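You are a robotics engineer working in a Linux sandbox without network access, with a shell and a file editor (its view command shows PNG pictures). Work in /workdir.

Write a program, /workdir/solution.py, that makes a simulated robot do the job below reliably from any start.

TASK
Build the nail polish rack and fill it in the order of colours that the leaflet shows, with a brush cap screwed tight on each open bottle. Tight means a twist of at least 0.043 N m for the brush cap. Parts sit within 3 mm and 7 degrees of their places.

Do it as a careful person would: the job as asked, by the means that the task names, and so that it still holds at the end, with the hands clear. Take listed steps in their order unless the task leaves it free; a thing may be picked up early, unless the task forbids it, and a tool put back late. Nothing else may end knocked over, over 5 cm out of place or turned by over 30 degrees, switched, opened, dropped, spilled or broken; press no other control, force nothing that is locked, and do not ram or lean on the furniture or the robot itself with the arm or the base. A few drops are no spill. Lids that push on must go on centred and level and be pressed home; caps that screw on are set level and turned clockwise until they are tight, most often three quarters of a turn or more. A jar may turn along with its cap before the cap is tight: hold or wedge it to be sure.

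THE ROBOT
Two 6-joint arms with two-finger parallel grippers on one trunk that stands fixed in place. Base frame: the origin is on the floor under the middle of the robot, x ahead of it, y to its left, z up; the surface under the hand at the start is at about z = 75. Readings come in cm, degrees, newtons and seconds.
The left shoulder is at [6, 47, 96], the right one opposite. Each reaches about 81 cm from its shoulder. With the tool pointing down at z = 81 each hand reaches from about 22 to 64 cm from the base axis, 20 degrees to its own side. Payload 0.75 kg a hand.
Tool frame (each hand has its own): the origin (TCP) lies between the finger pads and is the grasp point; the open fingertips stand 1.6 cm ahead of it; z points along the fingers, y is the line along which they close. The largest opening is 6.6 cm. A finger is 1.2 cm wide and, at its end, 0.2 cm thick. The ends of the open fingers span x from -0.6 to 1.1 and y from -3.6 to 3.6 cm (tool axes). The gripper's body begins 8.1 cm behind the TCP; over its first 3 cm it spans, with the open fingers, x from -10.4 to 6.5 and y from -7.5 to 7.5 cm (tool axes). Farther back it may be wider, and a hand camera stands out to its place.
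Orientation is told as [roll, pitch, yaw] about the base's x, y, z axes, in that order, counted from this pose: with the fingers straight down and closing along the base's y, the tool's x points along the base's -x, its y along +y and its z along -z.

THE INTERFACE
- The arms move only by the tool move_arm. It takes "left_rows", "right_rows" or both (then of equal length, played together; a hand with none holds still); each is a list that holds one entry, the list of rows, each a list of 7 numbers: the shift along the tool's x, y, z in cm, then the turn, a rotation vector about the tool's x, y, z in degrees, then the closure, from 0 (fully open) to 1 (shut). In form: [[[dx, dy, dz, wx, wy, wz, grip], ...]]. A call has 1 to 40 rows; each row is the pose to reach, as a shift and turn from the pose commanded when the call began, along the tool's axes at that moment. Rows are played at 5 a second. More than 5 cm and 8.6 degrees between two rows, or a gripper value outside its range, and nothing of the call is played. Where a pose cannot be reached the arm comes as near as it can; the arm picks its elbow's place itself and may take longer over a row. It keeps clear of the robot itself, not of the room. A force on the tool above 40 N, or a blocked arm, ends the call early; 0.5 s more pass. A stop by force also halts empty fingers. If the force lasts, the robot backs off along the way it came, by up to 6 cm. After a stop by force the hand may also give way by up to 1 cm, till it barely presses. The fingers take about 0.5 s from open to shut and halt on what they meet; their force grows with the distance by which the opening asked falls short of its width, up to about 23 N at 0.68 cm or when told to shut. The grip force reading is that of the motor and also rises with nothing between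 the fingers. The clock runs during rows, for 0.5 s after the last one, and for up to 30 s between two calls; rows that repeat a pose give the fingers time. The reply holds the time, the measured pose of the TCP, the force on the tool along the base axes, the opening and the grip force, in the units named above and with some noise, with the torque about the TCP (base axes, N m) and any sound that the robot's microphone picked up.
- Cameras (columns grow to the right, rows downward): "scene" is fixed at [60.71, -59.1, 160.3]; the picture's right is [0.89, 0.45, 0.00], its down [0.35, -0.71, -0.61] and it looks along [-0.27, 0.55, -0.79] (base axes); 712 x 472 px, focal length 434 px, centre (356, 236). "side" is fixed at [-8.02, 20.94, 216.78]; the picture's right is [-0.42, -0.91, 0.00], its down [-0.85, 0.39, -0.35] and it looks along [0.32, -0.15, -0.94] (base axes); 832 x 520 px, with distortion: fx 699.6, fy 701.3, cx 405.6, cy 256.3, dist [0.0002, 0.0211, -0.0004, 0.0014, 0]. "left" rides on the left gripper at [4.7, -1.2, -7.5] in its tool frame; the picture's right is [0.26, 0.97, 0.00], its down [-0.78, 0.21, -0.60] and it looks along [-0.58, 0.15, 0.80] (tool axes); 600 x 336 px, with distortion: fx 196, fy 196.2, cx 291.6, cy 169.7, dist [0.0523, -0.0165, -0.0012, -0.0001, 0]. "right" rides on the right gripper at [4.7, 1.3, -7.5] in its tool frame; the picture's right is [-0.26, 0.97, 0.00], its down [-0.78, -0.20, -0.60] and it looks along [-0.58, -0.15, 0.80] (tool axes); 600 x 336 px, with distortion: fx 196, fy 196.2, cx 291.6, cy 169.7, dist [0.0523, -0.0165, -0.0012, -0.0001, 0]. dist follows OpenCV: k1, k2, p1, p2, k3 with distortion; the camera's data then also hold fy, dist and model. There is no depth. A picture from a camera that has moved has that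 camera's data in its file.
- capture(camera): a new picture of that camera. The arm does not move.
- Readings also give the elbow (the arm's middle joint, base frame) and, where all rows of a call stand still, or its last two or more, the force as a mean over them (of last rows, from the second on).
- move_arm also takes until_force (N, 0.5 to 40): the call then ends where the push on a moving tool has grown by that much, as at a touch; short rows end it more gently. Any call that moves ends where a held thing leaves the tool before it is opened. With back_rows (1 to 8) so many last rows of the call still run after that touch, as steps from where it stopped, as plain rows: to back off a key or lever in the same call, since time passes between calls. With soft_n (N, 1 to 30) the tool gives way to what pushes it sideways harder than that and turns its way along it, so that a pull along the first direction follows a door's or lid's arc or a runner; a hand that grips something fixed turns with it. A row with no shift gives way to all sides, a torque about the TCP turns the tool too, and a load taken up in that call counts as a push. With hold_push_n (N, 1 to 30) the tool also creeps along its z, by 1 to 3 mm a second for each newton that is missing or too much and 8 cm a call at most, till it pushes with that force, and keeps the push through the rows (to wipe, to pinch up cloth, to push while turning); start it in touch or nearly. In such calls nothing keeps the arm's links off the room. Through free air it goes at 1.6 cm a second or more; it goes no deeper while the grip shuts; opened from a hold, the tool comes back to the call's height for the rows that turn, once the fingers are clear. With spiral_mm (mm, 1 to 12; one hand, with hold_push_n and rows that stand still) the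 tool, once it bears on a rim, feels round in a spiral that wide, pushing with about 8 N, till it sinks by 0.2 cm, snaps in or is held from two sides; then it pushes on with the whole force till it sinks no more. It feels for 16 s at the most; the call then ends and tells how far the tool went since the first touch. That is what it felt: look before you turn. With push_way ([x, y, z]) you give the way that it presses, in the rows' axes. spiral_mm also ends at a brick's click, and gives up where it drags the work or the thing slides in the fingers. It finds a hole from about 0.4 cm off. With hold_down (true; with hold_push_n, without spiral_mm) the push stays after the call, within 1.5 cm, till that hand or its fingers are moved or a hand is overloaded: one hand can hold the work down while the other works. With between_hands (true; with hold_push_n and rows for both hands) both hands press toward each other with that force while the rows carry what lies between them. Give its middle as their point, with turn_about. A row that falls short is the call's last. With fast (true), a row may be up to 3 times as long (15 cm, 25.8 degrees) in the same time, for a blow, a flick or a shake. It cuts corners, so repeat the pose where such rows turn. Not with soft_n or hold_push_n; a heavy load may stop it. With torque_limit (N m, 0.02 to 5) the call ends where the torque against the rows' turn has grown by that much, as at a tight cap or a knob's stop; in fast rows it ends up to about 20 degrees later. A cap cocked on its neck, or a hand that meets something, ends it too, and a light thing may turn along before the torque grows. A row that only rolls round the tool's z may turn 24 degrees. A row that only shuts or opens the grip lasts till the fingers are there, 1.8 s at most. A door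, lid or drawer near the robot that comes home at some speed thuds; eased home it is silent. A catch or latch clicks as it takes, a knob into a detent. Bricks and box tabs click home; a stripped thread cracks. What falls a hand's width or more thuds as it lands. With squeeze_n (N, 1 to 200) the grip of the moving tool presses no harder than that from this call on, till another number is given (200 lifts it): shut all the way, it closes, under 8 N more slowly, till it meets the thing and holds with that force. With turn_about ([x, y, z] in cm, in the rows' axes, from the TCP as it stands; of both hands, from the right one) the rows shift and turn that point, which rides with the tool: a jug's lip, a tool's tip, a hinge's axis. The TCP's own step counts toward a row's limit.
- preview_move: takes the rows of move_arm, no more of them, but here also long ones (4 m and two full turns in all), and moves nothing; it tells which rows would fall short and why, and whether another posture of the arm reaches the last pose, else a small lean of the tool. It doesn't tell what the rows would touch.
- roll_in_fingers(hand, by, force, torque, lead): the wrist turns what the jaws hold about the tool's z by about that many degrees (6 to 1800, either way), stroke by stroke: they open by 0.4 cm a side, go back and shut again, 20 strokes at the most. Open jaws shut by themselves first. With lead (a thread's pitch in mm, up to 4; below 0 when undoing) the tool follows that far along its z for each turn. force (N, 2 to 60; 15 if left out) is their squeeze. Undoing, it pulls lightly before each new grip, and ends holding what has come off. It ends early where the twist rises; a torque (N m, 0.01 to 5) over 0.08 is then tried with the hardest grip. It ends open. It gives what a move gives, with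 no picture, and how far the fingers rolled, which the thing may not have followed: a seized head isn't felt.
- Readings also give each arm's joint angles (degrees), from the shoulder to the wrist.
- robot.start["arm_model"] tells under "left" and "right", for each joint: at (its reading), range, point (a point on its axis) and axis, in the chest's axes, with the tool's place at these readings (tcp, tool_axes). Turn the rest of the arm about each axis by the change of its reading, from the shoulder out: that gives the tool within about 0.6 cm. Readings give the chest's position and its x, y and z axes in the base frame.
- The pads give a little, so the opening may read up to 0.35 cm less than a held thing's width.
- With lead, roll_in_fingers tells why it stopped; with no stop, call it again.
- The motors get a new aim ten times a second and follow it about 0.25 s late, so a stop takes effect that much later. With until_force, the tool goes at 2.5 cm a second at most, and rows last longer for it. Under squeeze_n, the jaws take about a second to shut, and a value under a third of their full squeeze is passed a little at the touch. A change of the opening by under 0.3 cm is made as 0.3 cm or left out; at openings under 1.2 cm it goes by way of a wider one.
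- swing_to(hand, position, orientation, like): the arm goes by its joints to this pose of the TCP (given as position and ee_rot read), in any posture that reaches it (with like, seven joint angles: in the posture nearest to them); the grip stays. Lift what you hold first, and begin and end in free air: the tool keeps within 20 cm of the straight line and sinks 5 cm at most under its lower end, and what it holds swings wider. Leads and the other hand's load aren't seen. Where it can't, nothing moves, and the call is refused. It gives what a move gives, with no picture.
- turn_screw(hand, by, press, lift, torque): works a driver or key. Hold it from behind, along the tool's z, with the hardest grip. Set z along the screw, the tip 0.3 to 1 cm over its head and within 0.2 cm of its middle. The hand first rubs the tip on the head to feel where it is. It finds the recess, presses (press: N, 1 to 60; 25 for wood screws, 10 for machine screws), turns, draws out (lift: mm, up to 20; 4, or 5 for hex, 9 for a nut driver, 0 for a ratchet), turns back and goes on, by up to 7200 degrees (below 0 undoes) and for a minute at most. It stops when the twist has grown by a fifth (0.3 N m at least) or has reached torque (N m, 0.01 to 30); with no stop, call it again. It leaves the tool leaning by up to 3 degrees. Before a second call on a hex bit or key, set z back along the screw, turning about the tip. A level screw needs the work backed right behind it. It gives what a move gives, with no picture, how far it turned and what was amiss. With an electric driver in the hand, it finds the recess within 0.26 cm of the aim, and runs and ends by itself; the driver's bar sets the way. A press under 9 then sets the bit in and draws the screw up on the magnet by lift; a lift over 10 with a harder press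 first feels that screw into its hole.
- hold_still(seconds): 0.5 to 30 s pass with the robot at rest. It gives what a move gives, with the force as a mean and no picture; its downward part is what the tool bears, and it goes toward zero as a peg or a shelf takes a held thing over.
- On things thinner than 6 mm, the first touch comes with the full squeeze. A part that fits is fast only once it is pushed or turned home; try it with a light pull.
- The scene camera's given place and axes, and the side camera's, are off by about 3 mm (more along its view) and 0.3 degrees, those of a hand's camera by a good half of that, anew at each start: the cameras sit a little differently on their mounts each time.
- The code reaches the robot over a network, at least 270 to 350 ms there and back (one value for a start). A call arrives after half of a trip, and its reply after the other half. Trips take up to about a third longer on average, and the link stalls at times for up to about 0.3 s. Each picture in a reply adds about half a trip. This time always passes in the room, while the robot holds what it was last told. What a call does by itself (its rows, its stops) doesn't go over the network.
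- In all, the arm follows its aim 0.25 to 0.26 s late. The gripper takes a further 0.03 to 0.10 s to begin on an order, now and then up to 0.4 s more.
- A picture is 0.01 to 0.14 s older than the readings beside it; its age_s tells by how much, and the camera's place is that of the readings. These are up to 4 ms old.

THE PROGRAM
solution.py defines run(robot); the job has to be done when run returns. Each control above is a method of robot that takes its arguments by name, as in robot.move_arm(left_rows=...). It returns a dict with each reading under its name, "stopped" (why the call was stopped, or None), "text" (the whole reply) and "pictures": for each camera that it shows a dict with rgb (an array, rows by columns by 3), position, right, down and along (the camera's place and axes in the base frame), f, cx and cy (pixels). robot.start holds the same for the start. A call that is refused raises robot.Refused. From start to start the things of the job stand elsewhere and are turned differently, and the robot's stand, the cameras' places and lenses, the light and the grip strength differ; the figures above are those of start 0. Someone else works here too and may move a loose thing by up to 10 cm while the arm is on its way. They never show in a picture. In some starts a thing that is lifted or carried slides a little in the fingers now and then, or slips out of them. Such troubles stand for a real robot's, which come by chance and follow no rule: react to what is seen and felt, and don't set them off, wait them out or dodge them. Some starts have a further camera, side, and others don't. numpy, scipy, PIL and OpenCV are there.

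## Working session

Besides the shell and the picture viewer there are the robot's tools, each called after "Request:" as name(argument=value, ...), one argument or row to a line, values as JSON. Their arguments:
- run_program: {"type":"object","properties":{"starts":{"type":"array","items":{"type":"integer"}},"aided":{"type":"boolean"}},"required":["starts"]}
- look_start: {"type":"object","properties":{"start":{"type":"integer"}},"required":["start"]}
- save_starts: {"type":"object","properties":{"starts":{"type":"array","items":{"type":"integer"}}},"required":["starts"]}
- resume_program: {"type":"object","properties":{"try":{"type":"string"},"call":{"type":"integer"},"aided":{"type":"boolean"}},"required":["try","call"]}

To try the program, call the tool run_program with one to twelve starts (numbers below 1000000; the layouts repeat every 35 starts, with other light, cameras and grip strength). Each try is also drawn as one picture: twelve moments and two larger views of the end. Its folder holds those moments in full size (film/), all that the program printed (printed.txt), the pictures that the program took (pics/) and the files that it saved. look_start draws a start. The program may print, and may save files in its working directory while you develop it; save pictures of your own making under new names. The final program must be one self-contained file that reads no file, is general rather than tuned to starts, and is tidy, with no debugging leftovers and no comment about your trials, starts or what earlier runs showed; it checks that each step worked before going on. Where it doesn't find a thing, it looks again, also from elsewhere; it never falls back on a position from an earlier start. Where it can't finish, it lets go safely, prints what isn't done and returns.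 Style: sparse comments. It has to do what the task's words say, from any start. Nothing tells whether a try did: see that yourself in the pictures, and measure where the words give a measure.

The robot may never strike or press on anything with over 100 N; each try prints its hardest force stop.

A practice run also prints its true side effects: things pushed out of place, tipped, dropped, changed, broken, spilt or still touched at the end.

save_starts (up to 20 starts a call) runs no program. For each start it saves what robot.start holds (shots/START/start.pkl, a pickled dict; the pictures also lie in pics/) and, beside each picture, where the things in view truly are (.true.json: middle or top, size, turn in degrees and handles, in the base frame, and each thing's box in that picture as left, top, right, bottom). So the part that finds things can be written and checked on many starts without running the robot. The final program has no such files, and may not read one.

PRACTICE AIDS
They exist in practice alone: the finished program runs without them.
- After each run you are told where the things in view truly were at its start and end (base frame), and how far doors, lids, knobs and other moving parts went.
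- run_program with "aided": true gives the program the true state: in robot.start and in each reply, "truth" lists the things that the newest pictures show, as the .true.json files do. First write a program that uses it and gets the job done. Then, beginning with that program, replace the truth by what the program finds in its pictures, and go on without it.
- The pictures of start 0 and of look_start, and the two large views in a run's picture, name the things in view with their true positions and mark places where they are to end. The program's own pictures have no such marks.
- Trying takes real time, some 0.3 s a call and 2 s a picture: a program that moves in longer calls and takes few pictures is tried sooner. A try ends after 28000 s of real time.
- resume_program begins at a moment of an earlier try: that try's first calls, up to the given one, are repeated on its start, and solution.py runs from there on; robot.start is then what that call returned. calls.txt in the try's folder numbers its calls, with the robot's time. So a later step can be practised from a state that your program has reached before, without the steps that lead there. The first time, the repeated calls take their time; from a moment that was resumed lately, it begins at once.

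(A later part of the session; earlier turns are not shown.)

```bash
cd /workdir && cat parts/a_math.py parts/b_shapes.py parts/c_gripper.py
```

```text
"""Builds the nail polish rack, fills it as the leaflet shows and screws the brush caps on.

Lengths are in cm and angles in degrees. Poses are 4 x 4 matrices.
"""
import copy
import functools
import itertools

import cv2
import numpy as np
from scipy.ndimage import gaussian_filter
from scipy.optimize import linear_sum_assignment
from scipy.spatial.transform import Rotation

cv2.setNumThreads(1)

EX, EY, UP = np.eye(3)
RAD = np.pi / 180
FINGERS_DOWN = np.diag([-1.0, 1.0, -1.0])


class Failed(Exception):
    """A step did not work out."""


# ---------------------------------------------------------------- poses

def unit(v):
    return v / (np.linalg.norm(v, axis=-1, keepdims=True) + 1e-12)


def norm(v):
    return float(np.linalg.norm(v))


def dots(a, b):
    return np.einsum('...i,...i->...', a, b)


def cross(a, b):
    a, b = np.asarray(a), np.asarray(b)
    return a[..., [1, 2, 0]] * b[..., [2, 0, 1]] - a[..., [2, 0, 1]] * b[..., [1, 2, 0]]


def angle(a, b):
    return float(np.arccos(np.clip(unit(a) @ unit(b), -1, 1)) / RAD)


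def wrap(a, period=360):
    return (a + period / 2) % period - period / 2


def turn(v):
    return cv2.Rodrigues(np.asarray(v, float) * RAD)[0]


def turn_of(R):
    return cv2.Rodrigues(np.ascontiguousarray(R))[0].ravel() / RAD


def rx(a):
    return turn([a, 0, 0])


def ry(a):
    return turn([0, a, 0])


def rz(a):
    return turn([0, 0, a])


def pose(R=None, p=(0, 0, 0)):
    T = np.eye(4)
    if R is not None:
        T[:3, :3] = R
    T[:3, 3] = p
    return T


def shift(*p):
    return pose(None, p if len(p) == 3 else p[0])


def flat(x, y, z, yaw):
    return pose(rz(yaw), (x, y, z))


def yaw_of(T):
    return float(np.arctan2(T[1, 0], T[0, 0]) / RAD)


def inv(T):
    return pose(T[:3, :3].T, -T[:3, :3].T @ T[:3, 3])


def apply(T, points):
    return np.asarray(points) @ T[:3, :3].T + T[:3, 3]


def twist(x):
    return pose(turn(x[3:]), x[:3])


def untwist(T):
    return np.r_[T[:3, 3], turn_of(T[:3, :3])]


def gap(A, B):
    """Distance and angle between two poses."""
    d = untwist(inv(A) @ B)
    return norm(d[:3]), norm(d[3:])


def between(A, B, share):
    return A @ twist(share * untwist(inv(A) @ B))


def adjoint(T):
    A = np.zeros((6, 6))
    A[:3, :3] = A[3:, 3:] = T[:3, :3]
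    A[:3, 3:] = cross(T[:3, 3], T[:3, :3].T).T * RAD
    return A


def frame(z, x):
    """Rotation with its z axis along z and its x axis as near to x as can be."""
    z = unit(np.asarray(z, float))
    y = unit(cross(z, x))
    return np.array([cross(y, z), y, z]).T


def heading(a):
    return np.array([np.cos(a * RAD), np.sin(a * RAD), 0.0])


# ---------------------------------------------------------------- arm kinematics

UPPER_ARM, FOREARM, HAND, BEND = 30.585, 30.0, 19.97, 11.227
SHOULDER = {'left': np.array([6.0, 47, 96]), 'right': np.array([6.0, -47, 96])}
JOINT_LOW = np.array([-170, -95, BEND + 18, -130, 10, -168])
JOINT_HIGH = np.array([170, 66, 165, 130, 121, 168])


def links(q):
    """Tool pose, joint axes and points on these axes, all from the shoulder."""
    A = rz(q[0])
    F = A @ ry(q[1] + q[2])
    rolled = F @ rz(q[3])
    R = rolled @ ry(q[4]) @ rz(q[5])
    elbow = UPPER_ARM * (A @ ry(q[1] + BEND))[:, 2]
    wrist = elbow + FOREARM * F[:, 2]
    axes = np.array([UP, A[:, 1], A[:, 1], F[:, 2], rolled[:, 1], R[:, 2]])
    return pose(R, wrist + HAND * R[:, 2]), axes, np.array([0 * UP, 0 * UP, elbow, wrist, wrist, wrist])


def forward(q):
    return links(q)[0]


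def inverse(T):
    w = T[:3, 3] - HAND * T[:3, 2]
    c = (w @ w - UPPER_ARM ** 2 - FOREARM ** 2) / (2 * UPPER_ARM * FOREARM)
    if abs(c) > 1:
        return None
    bend = np.arccos(c)
    lean = np.arctan2(np.hypot(w[0], w[1]), w[2]) - np.arctan2(FOREARM * np.sin(bend), UPPER_ARM + FOREARM * c)
    waist = np.arctan2(w[1], w[0])
    M = (rz(waist / RAD) @ ry((lean + bend) / RAD)).T @ T[:3, :3]
    q = [waist, lean - BEND * RAD, bend + BEND * RAD, np.arctan2(M[1, 2], M[0, 2]),
         np.arccos(min(1.0, max(-1.0, M[2, 2]))), np.arctan2(M[2, 1], -M[2, 0])]
    return np.array(q) / RAD


def weight_torques(q):
    """Rough torque (N m) that the arm's own weight puts on each joint."""
    T, axes, points = links(q)
    elbow, wrist = points[2], points[3]
    centres = np.array([0.7 * elbow, (elbow + wrist) / 2, wrist + 9 * T[:3, 2]])
    masses = np.array([[0, 0, 0], [0.8, 0.75, 0.9], [0, 0.75, 0.9], [0, 0, 0.9], [0, 0, 0.9], [0, 0, 0]])
    levers = (masses[:, :, None] * (centres - points[:, None])).sum(1)
    return dots(cross(levers, -0.0981 * UP), axes)


# ---------------------------------------------------------------- shapes

TABLE, TRAY_TOP, TRAY_HALF = 75.0, 75.6, (15.0, 14.0)
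SLOT_X, SLOT_Y, BASE_TOP = 8.2, (-3.85, 6.25), 0.75
ROW_PITCH, ROW_RISE, POCKET_PITCH = 4.7, 2.6, 4.8
SIDE_STEP, TAB_HALF, TAB_HEIGHT, SIDE_FOOT, TONGUE_HALF = 0.4, 0.8, 1.4, -3.4, 5.0
POCKET_DEPTH = 1.2
BODY_HALF, BODY_HEIGHT, BODY_CORNER = 1.35, 3.55, 0.35
NECK_RADIUS, BORE_RADIUS, NECK_TOP = 0.6, 0.35, 4.8
CAP_RADIUS, CAP_TOP_RADIUS, CAP_LENGTH, BRUSH_TIP, CAP_SEAT = 0.9, 0.78, 3.4, -2.4, 3.7
BRIGHTER, DARKER, EITHER = 1, -1, 2
ALL_ROUND, SQUARE = range(0, 360, 15), (0, 90, 180, 270)


class Shape:
    """Solids (middle, half size, radius of the upright corners) and points along the edges that show."""

    def __init__(self, solids, edges, paints=()):
        self.solids, self.edges, self.paints = np.array(solids, float), np.vstack(edges), paints
        self.skin = np.vstack([skin_of(s) for s in self.solids])


def solid(x, y, z, corner=0.0):
    return [*np.mean([x, y, z], 1), *np.ptp([x, y, z], axis=1) / 2, corner]


def rod(radius, z, x=0.0, y=0.0):
    return solid((x - radius, x + radius), (y - radius, y + radius), z, radius)


def skin_of(s, step=0.7):
    """Points all over the surface of a solid."""
    step = max(step, s[3:6].max() / 10)
    grid = np.stack(np.meshgrid(*[np.linspace(-1, 1, 2 + int(2 * h / step)) for h in s[3:6]]), -1).reshape(-1, 3)
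    points = grid[np.abs(grid).max(1) > 0.999] * s[3:6]
    core = np.clip(points[:, :2], s[6] - s[3:5], s[3:5] - s[6])
    out = points[:, :2] - core
    points[:, :2] = core + unit(out) * np.minimum(np.linalg.norm(out, axis=1, keepdims=True), s[6])
    return points + s[:3]


def edge(a, b, face, other, step, radius=0.0, crease=0, outline=EITHER, paint=0):
    """Points along an edge between two faces. crease and outline tell how the inner side compares
    with the outer one when both faces show, or only one; paint is the kind of colour inside."""
    a, b = np.array(a, float), np.array(b, float)
    length = norm(b - a)
    trim = min(0.12, length / 4)
    count = max(1, round((length - 2 * trim) / step))
    share = (trim + (np.arange(count) + 0.5) / count * (length - 2 * trim)) / length
    rows = np.empty((count, 16))
    rows[:, :3] = a + share[:, None] * (b - a)
    rows[:, 3:] = [*unit(b - a), *face, *other, 0, crease, outline, paint]
    rows[:, 12] = np.interp(share, (0, 1), np.broadcast_to(radius, 2))
    return rows


def rim(x, y, z, step, facing=1, hole=False, **looks):
    """The four edges of a level rectangle."""
    corners = [(x[0], y[0], z), (x[1], y[0], z), (x[1], y[1], z), (x[0], y[1], z)]
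    walls = np.array([-EY, EX, EY, -EX]) * (-1 if hole else 1)
    return np.vstack([edge(corners[i], corners[(i + 1) % 4], facing * UP, walls[i], step, **looks) for i in range(4)])


def uprights(x, y, z, step, **looks):
    return np.vstack([edge((x * i, y * j, z[0]), (x * i, y * j, z[1]), EX * i, EY * j, step, **looks)
                      for i in (-1, 1) for j in (-1, 1)])


def ring(radius, z, count, facing=1, hole=False, **looks):
    rows = []
    for a in np.arange(count) * 360 / count:
        out, along = heading(a), heading(a + 90) * 0.01
        at = out * radius + z * UP
        rows.append(edge(at - along, at + along, facing * UP, -out if hole else out, 1, **looks))
    return np.vstack(rows)


def hole(x, y, z, step):
    return rim(x, y, z, step, hole=True, crease=BRIGHTER, outline=BRIGHTER)


def both(h):
    return -h, h


def base_shape():
    x, y = both(10), both(8.8)
    slots = [hole((s - 0.33, s + 0.33), SLOT_Y, BASE_TOP, 0.35) for s in both(SLOT_X)]
    return Shape([solid(x, y, both(BASE_TOP))],
                 slots + [rim(x, y, BASE_TOP, 0.6, crease=BRIGHTER), rim(x, y, -BASE_TOP, 0.9, -1, outline=DARKER)])


def tray_shape(fittings):
    x, y = both(TRAY_HALF[0]), both(TRAY_HALF[1])
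    return Shape([solid(x, y, (-0.6, 0)), *fittings],
                 [rim(x, y, 0, 0.7, outline=DARKER), rim(x, y, -0.6, 0.7, -1, outline=DARKER)])


def tier_shape():
    x, y = both(9.4), both(2.1)
    pockets = [hole((c - 1.4, c + 1.4), both(1.4), 0.8, 0.35) for c in (-POCKET_PITCH, 0, POCKET_PITCH)]
    holes = [hole((c - 0.35, c + 0.35), both(0.85), 0.8, 0.3) for c in both(SLOT_X)]
    return Shape([solid(x, y, both(0.8))],
                 pockets + holes + [rim(x, y, 0.8, 0.5, crease=BRIGHTER), rim(x, y, -0.8, 0.9, -1)])


def side_shape():
    x, end = both(0.3), 1.5 * ROW_PITCH
    solids = [solid(x, both(TONGUE_HALF), (-4.4, SIDE_FOOT))]
    path = [(-TONGUE_HALF, -4.4), (-TONGUE_HALF, SIDE_FOOT), (-end, SIDE_FOOT)]
    for row in (-1, 0, 1):
        y, z = row * ROW_PITCH, SIDE_STEP + row * ROW_RISE
        solids += [solid(x, (y - ROW_PITCH / 2, y + ROW_PITCH / 2), (SIDE_FOOT, z)),
                   solid(x, (y - TAB_HALF, y + TAB_HALF), (z, z + TAB_HEIGHT))]
        path += [(y - ROW_PITCH / 2, z), (y - TAB_HALF, z), (y - TAB_HALF, z + TAB_HEIGHT),
                 (y + TAB_HALF, z + TAB_HEIGHT), (y + TAB_HALF, z), (y + ROW_PITCH / 2, z)]
    path += [(end, SIDE_FOOT), (TONGUE_HALF, SIDE_FOOT), (TONGUE_HALF, -4.4)]
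    edges = []
    for a, b in zip(path, path[1:] + path[:1]):
        out = unit(np.array([0, a[1] - b[1], b[0] - a[0]]))
        edges += [edge((0.3 * s, *a), (0.3 * s, *b), out, s * EX, 0.35, crease=EITHER) for s in (-1, 1)]
    return Shape(solids, edges)


def cap_parts(z):
    top, looks = z + CAP_LENGTH, dict(outline=DARKER, paint=2)
    wall = uprights(0, 0, (z, top), 0.16, radius=(CAP_RADIUS, CAP_TOP_RADIUS), **looks)
    return [rod(CAP_RADIUS, (z, top))], [wall, ring(CAP_TOP_RADIUS, top, 18, **looks), ring(CAP_RADIUS, z, 18, -1, **looks)]


def cap_shape():
    solids, edges = cap_parts(0)
    brush = uprights(0, 0, (BRUSH_TIP, BRUSH_TIP + 1), 0.13, radius=(0.12, 0.18), outline=DARKER)
    return Shape(solids + [rod(0.17, (BRUSH_TIP, 0))], edges + [brush], (2, 0))


def bottle_shape(capped):
    core = BODY_HALF - BODY_CORNER
    solids = [solid(both(BODY_HALF), both(BODY_HALF), (0, BODY_HEIGHT), BODY_CORNER)]
    edges = [uprights(core, core, (0.25, BODY_HEIGHT - 0.2), 0.2, radius=BODY_CORNER, paint=1)]
    for (z, r, facing), a in itertools.product(((0.2, 0.2, -1), (BODY_HEIGHT - 0.12, 0.12, 1)), SQUARE):
        middle, along = heading(a) * (BODY_HALF - r) + z * UP, heading(a + 90) * core
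        edges.append(edge(middle - along, middle + along, facing * UP, heading(a), 0.2, radius=r, paint=1))
    if capped:
        more, others = cap_parts(CAP_SEAT)
        return Shape(solids + more, edges + others, (1, 2))
    edges += [ring(BORE_RADIUS, NECK_TOP, 12, hole=True, crease=BRIGHTER, outline=BRIGHTER), ring(NECK_RADIUS, NECK_TOP, 16),
              uprights(0, 0, (BODY_HEIGHT + 0.25, NECK_TOP), 0.2, radius=NECK_RADIUS)]
    return Shape(solids + [rod(NECK_RADIUS, (BODY_HEIGHT, NECK_TOP))], edges, (1, 0))


def leaflet_shape():
    x, y = both(21), (0, 30)
    return Shape([solid(x, y, (-13, -0.1))], [rim(x, y, 0, 0.8, crease=EITHER), rim(*MAP, 0, 0.3, crease=DARKER)])


def dryer_shape():
    x, y, corner = 9.5, 10.7, 4.5
    edges = [uprights(x - corner, y - corner, (1.5, 6.5), 0.5, radius=corner)]
    for a, (half, other) in zip(SQUARE, ((x, y), (y, x)) * 2):
        for z, radius, facing in ((1.2, 1.2, -1), (6.2, 2.8, 1)):
            middle, along = heading(a) * (half - radius) + z * UP, heading(a + 90) * (other - corner)
            edges.append(edge(middle - along, middle + along, facing * UP, heading(a), 0.5, radius=radius))
    return Shape([solid(both(x), both(y), (0, 7.4), corner), solid(both(x - 0.9), both(y - 0.9), (7.4, 9.3), corner)], edges)


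MAP = ((6.5, 14.2), (1.6, 8.4))
BASE, TIER, SIDE, CAP = base_shape(), tier_shape(), side_shape(), cap_shape()
LEAFLET, DRYER = leaflet_shape(), dryer_shape()
BOTTLE = {capped: bottle_shape(capped) for capped in (False, True)}
HOLDERS = [(x, -11.4) for x in both(7.6)]
TRAY = {'left': tray_shape([solid((x - 5.8, x + 5.8), (y + 0.35 * s, y + s), (0, 1.1)) for x, y in HOLDERS for s in (-1, 1)]),
        'right': tray_shape([rod(1.25, (0, 3.0), 11.3, y) for y in (-10.5, -3.5, 3.5, 10.5)])}


# ---------------------------------------------------------------- gripper

OPEN, TIP, PAD_X = 6.6, 1.65, 0.3
# Cross-sections of a finger: z, its two x limits, and how far its inner and outer face stand off the gap.
FINGER = np.array([[TIP, -0.2, 0.85, 0.0, 0.2], [-1.5, -1.25, 1.5, 0.2, 1.45], [-3.4, -1.9, 1.9, 0.35, 2.3],
                   [-4.6, -2.3, 2.6, 0.4, 2.7], [-6.5, -2.6, 2.7, 0.4, 3.0]])
FINGER_LINES = np.array([[[0.85, 0.03, TIP], [1.48, 1.43, -1.5]], [[-0.17, 0.01, TIP], [-1.22, 0.28, -1.5]]])
HAND_SOLIDS = np.array([solid(both(2.6), both(7.5), (-9.6, -6.5)), solid((3.4, 6.4), both(2.6), (-10.5, -6.4)),
                        solid((-10.5, -2.6), both(2.7), (-13.2, -8.1)), solid(both(3.4), both(3.8), (-15, -9.6)),
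                        solid(both(3.0), both(3.0), (-23, -15))])
HAND_SKIN = np.vstack([skin_of(s, 1.7) for s in HAND_SOLIDS])


def finger_section(z):
    return np.array([np.interp(-z, -FINGER[:, 0], FINGER[:, k]) for k in range(1, 5)])


def finger_skin():
    points = []
    for z in (TIP, 1.3, 0.9, 0.4, -0.2, -0.8, -1.5, -2.1, -2.7, -3.4, -4, -4.6, -5.5, -6.5):
        x0, x1, y0, y1 = finger_section(z)
        xs = np.linspace(x0, x1, 2 + int((x1 - x0) / 0.9))
        points += [(x, y, z) for x in xs for y in (y0, y1)]
        points += [(x, (y0 + y1) / 2, z) for x in (x0, x1) if y1 - y0 > 1]
    return np.array(points)


FINGER_SKIN = finger_skin()


def both_fingers(points, width):
    one = points + EY * width / 2
    return np.vstack([one, one * (1, -1, 1)])


def gripper_skin(width):
    return np.vstack([both_fingers(FINGER_SKIN, width), HAND_SKIN])


def gripper_solids(width):
    solids = list(HAND_SOLIDS)
    cuts = (TIP, 0.7, -0.4, -1.6, -3.0, -6.5)
    for front, back in zip(cuts, cuts[1:]):
        x0, x1, _, y = finger_section(back)
        solids += [solid((x0, x1), (s * width / 2, s * (width / 2 + y)), (back, front)) for s in (-1, 1)]
    return np.array(solids)


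def finger_edges():
    """The outlines by which a hand's camera finds its own open fingers."""
    edges = []
    for s in (-1, 1):
        outer, inner = (FINGER_LINES + EY * OPEN / 2) * (1, s, 1)
        edges += [edge(a, b, out, out, 0.12, outline=DARKER)
                  for a, b, out in ((*outer, s * EY), (*inner, -s * EY - EX), (outer[0], inner[0], UP))]
    return np.vstack(edges)
```

```bash
cd /workdir && cat parts/d_filter.py parts/d_palette.py parts/e_vision.py
```

```text
# ---------------------------------------------------------------- what is known, and how well

class Filter:
    """One Kalman filter over the errors of the arms, the cameras and the poses of all things."""

    SIZE = 260

    def __init__(self):
        self.x = np.zeros(self.SIZE)
        self.P = np.zeros((self.SIZE, self.SIZE))
        self.used = 0

    def block(self, spread):
        part = slice(self.used, self.used + len(spread))
        self.used = part.stop
        self.restart(part, np.diag(np.square(spread)))
        return part

    def restart(self, part, covariance):
        self.x[part] = self.P[part] = self.P[:, part] = 0
        self.P[part, part] = covariance

    def fade(self, part, keep, spread):
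        self.x[part] *= keep
        self.P[part] *= keep
        self.P[:, part] *= keep
        self.P[part, part] += np.diag(np.square(spread)) * (1 - keep ** 2)

    def own(self, part, T):
        """How a frame at T moves in the world with its six errors."""
        J = np.zeros((6, self.SIZE))
        J[:, part] = adjoint(T)
        return J


def spread_about(T, axes, spread):
    """Covariance of the pose T in its own frame, from spreads along and about other axes."""
    A = adjoint(pose(T[:3, :3].T @ axes))
    return A @ np.diag(np.square(spread)) @ A.T


class Thing:
    """A rigid thing. It lies in the world, or rides on a holder: a hand or the rack's base."""

    def __init__(self, known, kind, shape, T, spread, colour=None):
        self.known, self.kind, self.shape, self.colour = known, kind, shape, colour
        self.part = known.block(np.ones(6))
        self.holder, self.anchor = None, T
        self.seated = False
        self.put(T, spread)

    def __str__(self):
        return f'{self.colour} {self.kind}' if self.colour else self.kind

    def likeness(self, shares, paint):
        return 0.5 + 0.5 * verdicts(self.colour)[paint[:, None], tone_cell(shares)]

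    @property
    def local(self):
        return self.anchor @ twist(self.known.x[self.part])

    @property
    def T(self):
        return self.local if self.holder is None else self.holder.T @ self.local

    @property
    def at(self):
        return self.T[:3, 3]

    def jacobian(self):
        J = self.known.own(self.part, self.T)
        return J if self.holder is None else J + self.holder.jacobian()

    def put(self, T, spread, holder=None):
        """Start anew from the pose T; it and its spread are told in the holder's axes."""
        self.holder, self.anchor = holder, T
        self.known.restart(self.part, spread_about(T, np.eye(3), spread))

    def doubt(self, spread):
        self.known.P[self.part, self.part] += spread_about(self.local, np.eye(3), spread)

    def hand_over(self, holder):
        """Change the holder and keep what is known of the pose."""
        known, T = self.known, self.T
        B = adjoint(inv(T)) @ (self.jacobian() - (0 if holder is None else holder.jacobian()))
        known.P[self.part] = B @ known.P
        known.P[:, self.part] = known.P @ B.T
        known.x[self.part] = 0
        self.holder, self.anchor = holder, T if holder is None else inv(holder.T) @ T

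    def spread_from(self, other, point):
        """How unsure a point of this thing is, as seen from another frame."""
        B = adjoint(inv(self.T @ shift(point))) @ (self.jacobian() - other.jacobian())
        return np.sqrt(np.maximum(np.diag(B @ self.known.P @ B.T), 0))


class Solids:
    """Many solids in the world, to measure distances and to block rays."""

    def __init__(self, placed):
        placed = [(T, s) for T, s in placed if len(s)]
        self.R = np.concatenate([np.broadcast_to(T[:3, :3], (len(s), 3, 3)) for T, s in placed])
        self.middle = np.vstack([apply(T, s[:, :3]) for T, s in placed])
        self.half = np.vstack([s[:, 3:6] for _, s in placed])
        self.corner = np.concatenate([s[:, 6] for _, s in placed])
        extent = (np.abs(self.R) * self.half[:, None]).sum(2)
        self.low, self.high = self.middle - extent, self.middle + extent

    def near(self, low, high):
        return np.flatnonzero(((self.low < high) & (self.high > low)).all(1))

    def distance(self, points, most=2.0):
        """Signed distance of each point from the nearest solid, counted up to most."""
        k = self.near(points.min(0) - most, points.max(0) + most)
        found = np.full(len(points), float(most))
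        k_at, p_at = np.nonzero(((points > self.low[k, None] - most) & (points < self.high[k, None] + most)).all(2))
        if len(p_at):
            k = k[k_at]
            d = np.abs(np.einsum('ni,nij->nj', points[p_at] - self.middle[k], self.R[k])) - self.half[k]
            x, y = d[:, 0] + self.corner[k], d[:, 1] + self.corner[k]
            side = np.hypot(np.maximum(x, 0), np.maximum(y, 0)) + np.minimum(np.maximum(x, y), 0) - self.corner[k]
            d = np.hypot(np.maximum(side, 0), np.maximum(d[:, 2], 0)) + np.minimum(np.maximum(side, d[:, 2]), 0)
            np.minimum.at(found, p_at, d)
        return found

    def hide(self, eye, points, spare=0.15):
        """Which points cannot be seen from the eye."""
        k = self.near(np.minimum(points.min(0), eye), np.maximum(points.max(0), eye))
        half = self.half[k] - 0.05 - 0.3 * self.corner[k, None] * (1, 1, 0)
        start = np.einsum('ki,kij->kj', eye - self.middle[k], self.R[k])
        outside = (np.abs(start) > half).any(1)
        k, half, start = k[outside], half[outside, None], start[outside, None]
        ray = points - eye
        step = 1 / (ray @ self.R[k] + 1e-9)
        a, b = (-half - start) * step, (half - start) * step
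        enter, leave = np.minimum(a, b).max(2), np.maximum(a, b).min(2)
        return ((enter < leave) & (leave > 0) & (enter < 1 - spare / np.linalg.norm(ray, axis=1))).any(0)


# ---------------------------------------------------------------- colours

# Each colour as a share of the table's, and between which brightnesses it shows.
TINTS = {'red': (1, 0.25, 0.24, 0.26, 1.05), 'orange': (1, 0.53, 0.14, 0.33, 1.25), 'yellow': (1, 0.87, 0.18, 0.33, 1.3),
         'green': (0.47, 1, 0.47, 0.2, 1.0), 'teal': (0.36, 0.9, 1, 0.28, 1.25), 'blue': (0.29, 0.44, 1, 0.22, 1.1),
         'purple': (0.69, 0.39, 1, 0.19, 0.95), 'pink': (1, 0.62, 0.86, 0.34, 1.3), 'brown': (1, 0.62, 0.43, 0.16, 0.6),
         'black': (0.8, 0.84, 1, 0.08, 0.42), 'white': (0.8, 0.86, 1, 0.55, 1.7),
         'table': (1, 1, 1, 0.42, 1.3), 'tray': (1, 0.81, 0.66, 0.32, 0.95), 'wood': (1, 0.93, 0.82, 0.5, 1.3)}
WARMER = {'black': 2.0, 'tray': 1.3}
TONE = {name: k for k, name in enumerate(TINTS)}
PAINTS, GROUND = list(TINTS)[:9], [TONE['table'], TONE['tray'], TONE['wood']]
TONE_LOW, TONE_CELL, TONE_CELLS = np.array([-1.3, -1.3, -2.6]), np.array([0.04, 0.04, 0.1]), (74, 80, 34)


def tone_cell(shares):
    """Cell of a colour in the space of two hues and brightness."""
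    r, g, b = np.moveaxis(np.log(shares + 0.08), -1, 0)
    cell = ((np.stack([r - g, g - b, (r + g + b) / 3], -1) - TONE_LOW) / TONE_CELL).astype(np.int32)
    return np.ravel_multi_index(np.moveaxis(cell, -1, 0), TONE_CELLS, mode='clip').astype(np.int32)


def palette():
    """For each cell, how likely it is each of the colours, in shade, gloss and warm reflected light."""
    table = []
    for name, (*tint, dim, bright) in TINTS.items():
        count = np.zeros(np.prod(TONE_CELLS), np.float32)
        light = np.geomspace(dim, bright, 40)[:, None]
        glosses = ((0, 1), (0.006, 0.6), (0.015, 0.4), (0.03, 0.25), (0.06, 0.15), (0.1, 0.08)) if name in PAINTS else ((0, 3),)
        for (gloss, weight), warmth in itertools.product(glosses, np.linspace(0, 1, 6)):
            warm = 1 - warmth * WARMER.get(name, 1) * np.array([0, 0.1, 0.22]) * np.interp(light, (dim, bright), (1, 0.1))
            np.add.at(count, tone_cell(((light * tint * warm) ** 2.2 + gloss * np.array([0.7, 0.8, 1])) ** (1 / 2.2)), weight)
        table.append(gaussian_filter(count.reshape(TONE_CELLS), (1.1, 1.1, 1) if TONE[name] >= 9 else (1.5, 2, 1)).ravel())
    table = np.array(table).T
    return table / (table.sum(1, keepdims=True) + 0.002)


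PALETTE = palette()


@functools.cache
def verdicts(colour):
    """How much each cell speaks for the neck or brush, the body of this colour, and the cap."""
    worth = np.zeros((3, len(TINTS)), np.float32)
    worth[:, GROUND] = -1
    worth[0, [TONE['white'], TONE['black']]] = 1, 0.3
    worth[2, [TONE['black'], TONE['brown'], TONE['white']]] = 1, 0.3, -0.4
    if colour:
        worth[1, [TONE['white'], TONE['black'], TONE[colour]]] = -0.4, -0.15, 1
        worth[[0, 2], TONE[colour]] = -0.2
    return worth @ PALETTE.T


# ---------------------------------------------------------------- pictures and edges

class View:
    """A picture with its camera. The place of a hand's camera follows from the filter."""

    def __init__(self, picture, arm=None):
        self.rgb = np.ascontiguousarray(picture['rgb'][..., :3], np.uint8)
        self.height, self.width = self.rgb.shape[:2]
        self.focal = np.array([picture['f'], picture.get('fy', picture['f'])])
        self.centre = np.array([picture['cx'], picture['cy']]) - 0.5
        self.lens = np.array(picture.get('dist', np.zeros(5)), float)
        self.given = pose(frame(picture['along'], picture['right']), picture['position'])
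        self.arm, self.cache = arm, {}
        self.clear = np.ones((self.height, self.width), bool)
        if arm:
            self.stance, self.opening = arm.stance, arm.width
            self.mask_fingers()

    def mask_fingers(self):
        covered = np.zeros((self.height, self.width), np.uint8)
        eye = inv(self.arm.eye @ twist(self.arm.known.x[self.arm.eye_part]))
        for front, back in zip(FINGER, FINGER[1:]):
            corners = np.array([(c[i], c[j], c[0]) for c in (front, back) for i in (1, 2) for j in (3, 4)])
            for half in np.split(both_fingers(corners, self.opening), 2):
                hull = cv2.convexHull(np.round(self.pixels(apply(eye, half))).astype(np.int32))
                cv2.fillConvexPoly(covered, hull, 1)
        self.clear = cv2.dilate(covered, np.ones((5, 5), np.uint8)) == 0

    def unmasked(self):
        twin = copy.copy(self)
        twin.clear, twin.cache = np.ones_like(self.clear), {}
        return twin

    @property
    def T(self):
        if self.arm is None:
            return self.given
        return self.arm.pose_at(self.stance) @ self.arm.eye @ twist(self.arm.known.x[self.arm.eye_part])

    def jacobian(self):
        if self.arm is None:
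            return 0
        return self.arm.jacobian(self.stance) + self.arm.known.own(self.arm.eye_part, self.T)

    def slack(self):
        """Spread of the camera's pose that the filter does not keep."""
        if self.arm is None:
            return np.array([0.3, 0.3, 0.5, 0.3, 0.3, 0.3])
        return np.repeat([0.018, 0.035], 3) if self.stance is self.arm.stance else WANDER

    def kept(self, name, make):
        if name not in self.cache:
            self.cache[name] = make()
        return self.cache[name]

    @property
    def image(self):
        return self.kept('image', lambda: cv2.GaussianBlur(self.rgb.astype(np.float32), (0, 0), 0.6))

    @property
    def tones(self):
        return self.kept('tones', lambda: tone_cell(self.image / self.arm.white))

    def spots(self, points):
        """Rows and columns of points, their distances, and which of them show."""
        seen = apply(inv(self.T), points)
        uv, far = self.pixels(seen), np.sqrt(dots(seen, seen))
        u, v = (np.clip(uv[..., k] + 0.5, 0, size - 1).astype(int) for k, size in enumerate((self.width, self.height)))
        return (v, u), far, self.shows(uv) & (seen[..., 2] > 0.5 * far)

    def pixels(self, seen):
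        z = np.maximum(seen[..., 2], 0.3)
        x, y = seen[..., 0] / z, seen[..., 1] / z
        k1, k2, p1, p2, k3 = self.lens
        r2 = np.minimum(x * x + y * y, 3.6)
        gain = 1 + r2 * (k1 + r2 * (k2 + r2 * k3))
        return np.stack([x * gain + 2 * p1 * x * y + p2 * (r2 + 2 * x * x),
                         y * gain + 2 * p2 * x * y + p1 * (r2 + 2 * y * y)], -1) * self.focal + self.centre

    def project(self, points):
        return self.pixels(apply(inv(self.T), points))

    def sample(self, image, uv):
        flat_uv = uv.astype(np.float32).reshape(-1, uv.shape[-2], 2)
        found = cv2.remap(image, flat_uv, None, cv2.INTER_LINEAR, borderMode=cv2.BORDER_REPLICATE)
        return found.reshape(uv.shape[:-1] + image.shape[2:])

    def shows(self, uv):
        u, v = (np.clip(uv[..., k] + 0.5, 0, size - 1).astype(int) for k, size in enumerate((self.width, self.height)))
        return (u > 1) & (u < self.width - 2) & (v > 1) & (v < self.height - 2) & self.clear[v, u]

    def slopes(self):
        def make():
            light = cv2.GaussianBlur(np.log(self.rgb.mean(2, dtype=np.float32) + 15), (0, 0), 1.6)
            return np.dstack(np.gradient(light)[::-1]) * self.clear[..., None]
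        return self.kept('slopes', make)


class Sight:
    """The edges of a shape that one view should show, with the shape at the pose seen (in the camera's axes)."""

    def __init__(self, view, edges, seen, blockers=None):
        self.view, self.seen = view, seen
        eye = inv(seen)[:3, 3]
        ray = unit(edges[:, :3] - eye)
        face, other = -dots(edges[:, 6:9], ray), -dots(edges[:, 9:12], ray)
        outline = (face * other < 0) | (face == other)
        crease = ~outline & (face > 0.05) & (other > 0) & (edges[:, 13] != 0)
        out = unit(cross(edges[:, 3:6], ray))
        out *= np.sign(dots(out, edges[:, 9:12] + edges[:, 6:9] * np.where(outline, 1, -1)[:, None]))[:, None]
        points = edges[:, :3] + edges[:, 12:13] * out
        inside = apply(seen, points)
        uv = view.pixels(inside)
        stretch = np.linalg.norm(view.pixels(apply(seen, points + 0.1 * edges[:, 3:6])) - uv, axis=1)
        keep = (outline | crease) & (inside[:, 2] > 1.5) & view.shows(uv) & (np.abs(dots(edges[:, 3:6], ray)) < 0.97)
        keep &= np.hypot(inside[:, 0], inside[:, 1]) < 1.8 * inside[:, 2]
        if blockers is not None and keep.any():
            T = view.T @ seen
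            keep[keep] = ~blockers.hide(view.T[:3, 3], apply(T, points[keep]))
        self.points, self.along, self.out = points[keep], edges[keep, 3:6], out[keep]
        self.sense = np.where(outline, edges[:, 14], edges[:, 13])[keep]
        self.paint = edges[keep, 15].astype(int)
        self.share = np.clip(stretch[keep], 0.15, 1)
        self.count = len(self.points)

    def lay(self, error):
        """Pixels, outward normals and how a change of pose moves each point along its normal."""
        seen = self.seen @ twist(error)
        uv = self.view.pixels(apply(seen, self.points))
        along = unit(self.view.pixels(apply(seen, self.points + 0.02 * self.along)) - uv)
        normal = along[:, ::-1] * (1, -1)
        scale = dots(self.view.pixels(apply(seen, self.points + 0.02 * self.out)) - uv, normal) / 0.02
        J = np.abs(scale)[:, None] * np.hstack([self.out, cross(self.points, self.out) * RAD])
        return uv, normal * np.sign(scale)[:, None], J

    def scores(self, errors, most=70):
        """Rough fit of many guesses at once."""
        k = np.unique(np.linspace(0, self.count - 1, most).astype(int))
        normal = self.lay(np.zeros(6))[1][k]
        moved = self.points[k] + errors[:, None, :3] + cross(errors[:, None, 3:] * RAD, self.points[k])
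        uv = self.view.pixels(apply(self.seen, moved))
        rise = dots(self.view.sample(self.view.slopes(), uv), normal)
        rise = np.where(self.sense[k] == EITHER, np.abs(rise), -rise * self.sense[k])
        return (np.clip(rise / 0.05, -0.3, 1) * self.view.shows(uv)).mean(1) * self.share.sum()

    def measure(self, error, reach, likeness=None):
        """Offset (pixels) of the nearest fitting edge from each point, its weight, and the Jacobian."""
        view = self.view
        uv, normal, J = self.lay(error)
        steps = np.arange(-reach - 2, reach + 2.01, 0.5)
        line = uv[:, None] + steps[:, None] * normal[:, None]
        aside = (normal[:, ::-1] * (0.8, -0.8))[:, None]
        colours = (view.sample(view.image, line + aside) + view.sample(view.image, line - aside)) / 2
        change = colours[:, 3:-1] - colours[:, 1:-3]
        size = np.sqrt(dots(change, change))
        darker = -change.sum(2) * self.sense[:, None] > 0
        strength = size * (darker | (self.sense[:, None] == EITHER)) / (colours[:, 2:-2].sum(2) / 3 + 25)
        strength *= view.shows(line[:, 2:-2])
        if self.paint.any():
            like = likeness(colours / view.arm.white, self.paint)
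            drop = np.clip((like[:, :-4] - like[:, 4:]) * 2.5, 0.05, 1) * np.clip(like[:, :-4] * 2, 0.05, 1)
            strength = np.where(self.paint[:, None] > 0, np.minimum(strength * 2, 0.25) * drop, strength)
        steps = steps[2:-2]
        peak = (size[:, 1:-1] >= size[:, :-2]) & (size[:, 1:-1] > size[:, 2:])
        merit = peak * np.minimum(strength[:, 1:-1], 0.2) * np.exp(-(steps[1:-1] / reach) ** 2)
        i, k = np.arange(self.count), merit.argmax(1) + 1
        a, b, c = size[i, k - 1], size[i, k], size[i, k + 1]
        offset = steps[k] + np.clip(0.25 * (a - c) / np.minimum(a - 2 * b + c, -1e-6), -0.25, 0.25)
        weight = (merit[i, k - 1] > 0) * np.clip((strength[i, k] - 0.02) / 0.06, 0, 1)
        return offset, weight * self.share, J


class Match:
    """Fit of one shape to several views at once. prior is the covariance of its pose errors in all views."""

    def __init__(self, sights, prior, likeness=None):
        self.sights, self.prior, self.likeness = sights, prior, likeness
        self.stiff = np.linalg.inv(prior)
        self.total = sum(s.share.sum() for s in sights)
        self.blur = max(np.sqrt(dots(J @ prior[6 * i:6 * i + 6, 6 * i:6 * i + 6], J).mean())
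                        for i, J in enumerate(s.lay(np.zeros(6))[2] for s in sights))
        self.error, self.information, self.support, self.merit = None, None, 0.0, -np.inf

    def guesses(self, count=3):
        random = np.random.default_rng(1)
        root = np.linalg.cholesky(self.prior)
        tries = random.standard_normal((int(np.clip(12 * self.blur ** 2, 150, 1500)), len(root))) * 1.2
        for width in (0.45, 0.25, 0.12, 0):
            errors = tries @ root.T
            score = sum(s.scores(errors[:, 6 * i:6 * i + 6]) for i, s in enumerate(self.sights))
            best = tries[np.argsort(0.002 * self.total * dots(tries, tries) - score)[:10]]
            tries = np.vstack([best, np.repeat(best, 25, 0) + width * random.standard_normal((250, len(root)))])
        picked = []
        for guess in best:
            if all(norm(guess - other) > 0.6 for other in picked):
                picked.append(guess)
        return [root @ guess for guess in picked[:count]]

    def refine(self, error, reaches):
        size = len(error)
        for reach in reaches:
            found = [s.measure(error[6 * i:6 * i + 6], reach, self.likeness) for i, s in enumerate(self.sights)]
            step, information, pull = np.zeros(size), np.zeros((size, size)), np.zeros(size)
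            for scale in np.geomspace(reach * 0.7, max(0.6, reach * 0.25), 3):
                for i, (offset, weight, J) in enumerate(found):
                    k = slice(6 * i, 6 * i + 6)
                    w = weight / (1 + ((offset - J @ step[k]) / scale) ** 2) ** 2 / 0.5 ** 2
                    information[k, k], pull[k] = J.T @ (w[:, None] * J), J.T @ (w * offset)
                step = np.linalg.solve(information + self.stiff, pull - self.stiff @ error)
            error = error + step
        hits = sum((np.minimum(2 * weight, s.share) * (np.abs(offset - J @ step[6 * i:6 * i + 6]) < 0.9)).sum()
                   for i, (s, (offset, weight, J)) in enumerate(zip(self.sights, found)))
        surprise = error @ self.stiff @ error
        merit = hits / self.total - 0.002 * surprise
        if merit > self.merit:
            self.error, self.information, self.merit = error, information, merit
            self.support, self.surprise = hits / self.total, surprise

    def run(self):
        self.refine(np.zeros(len(self.prior)), (np.clip(round(2 * self.blur), 3, 7), 3, 2))
        if self.blur > 2.2 and self.merit < 0.9:
            for guess in self.guesses():
                self.refine(guess, (4, 3, 2))
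        return self


def fit(known, frame_of, edges, views, blockers=None, likeness=None, floor=(0.008, 0.08)):
    """Match the edges of something with a pose and a Jacobian; None where too little of it is in view."""
    T, J = frame_of.T, frame_of.jacobian()
    sights = [Sight(v, edges, inv(v.T) @ T, blockers and blockers(v)) for v in views]
    sights = [s for s in sights if s.count >= 8]
    if not sights:
        return None
    B = np.vstack([adjoint(inv(T)) @ (J - s.view.jacobian()) for s in sights])
    prior = B @ known.P @ B.T
    for i, s in enumerate(sights):
        A = adjoint(inv(s.seen)) * s.view.slack()
        prior[6 * i:6 * i + 6, 6 * i:6 * i + 6] += A @ A.T + np.diag(np.repeat(floor, 3) ** 2)
    match = Match(sights, prior, likeness).run()
    match.B, match.frame_of = B, frame_of
    return match


def believe(known, match):
    """Take a match into the filter."""
    gain = known.P @ match.B.T @ match.stiff
    wanted = [s.seen @ twist(e) for s, e in zip(match.sights, match.error.reshape(-1, 6))]
    known.x += gain @ match.error
    if np.abs(match.error).max() > 1:
        left = np.concatenate([untwist(inv(match.frame_of.T) @ s.view.T @ w) for s, w in zip(match.sights, wanted)])
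        known.x += gain @ (left - match.error + match.B @ gain @ match.error)
    known.P -= gain @ (match.prior - np.linalg.inv(match.information + match.stiff)) @ gain.T
    known.P[:] = (known.P + known.P.T) / 2
```

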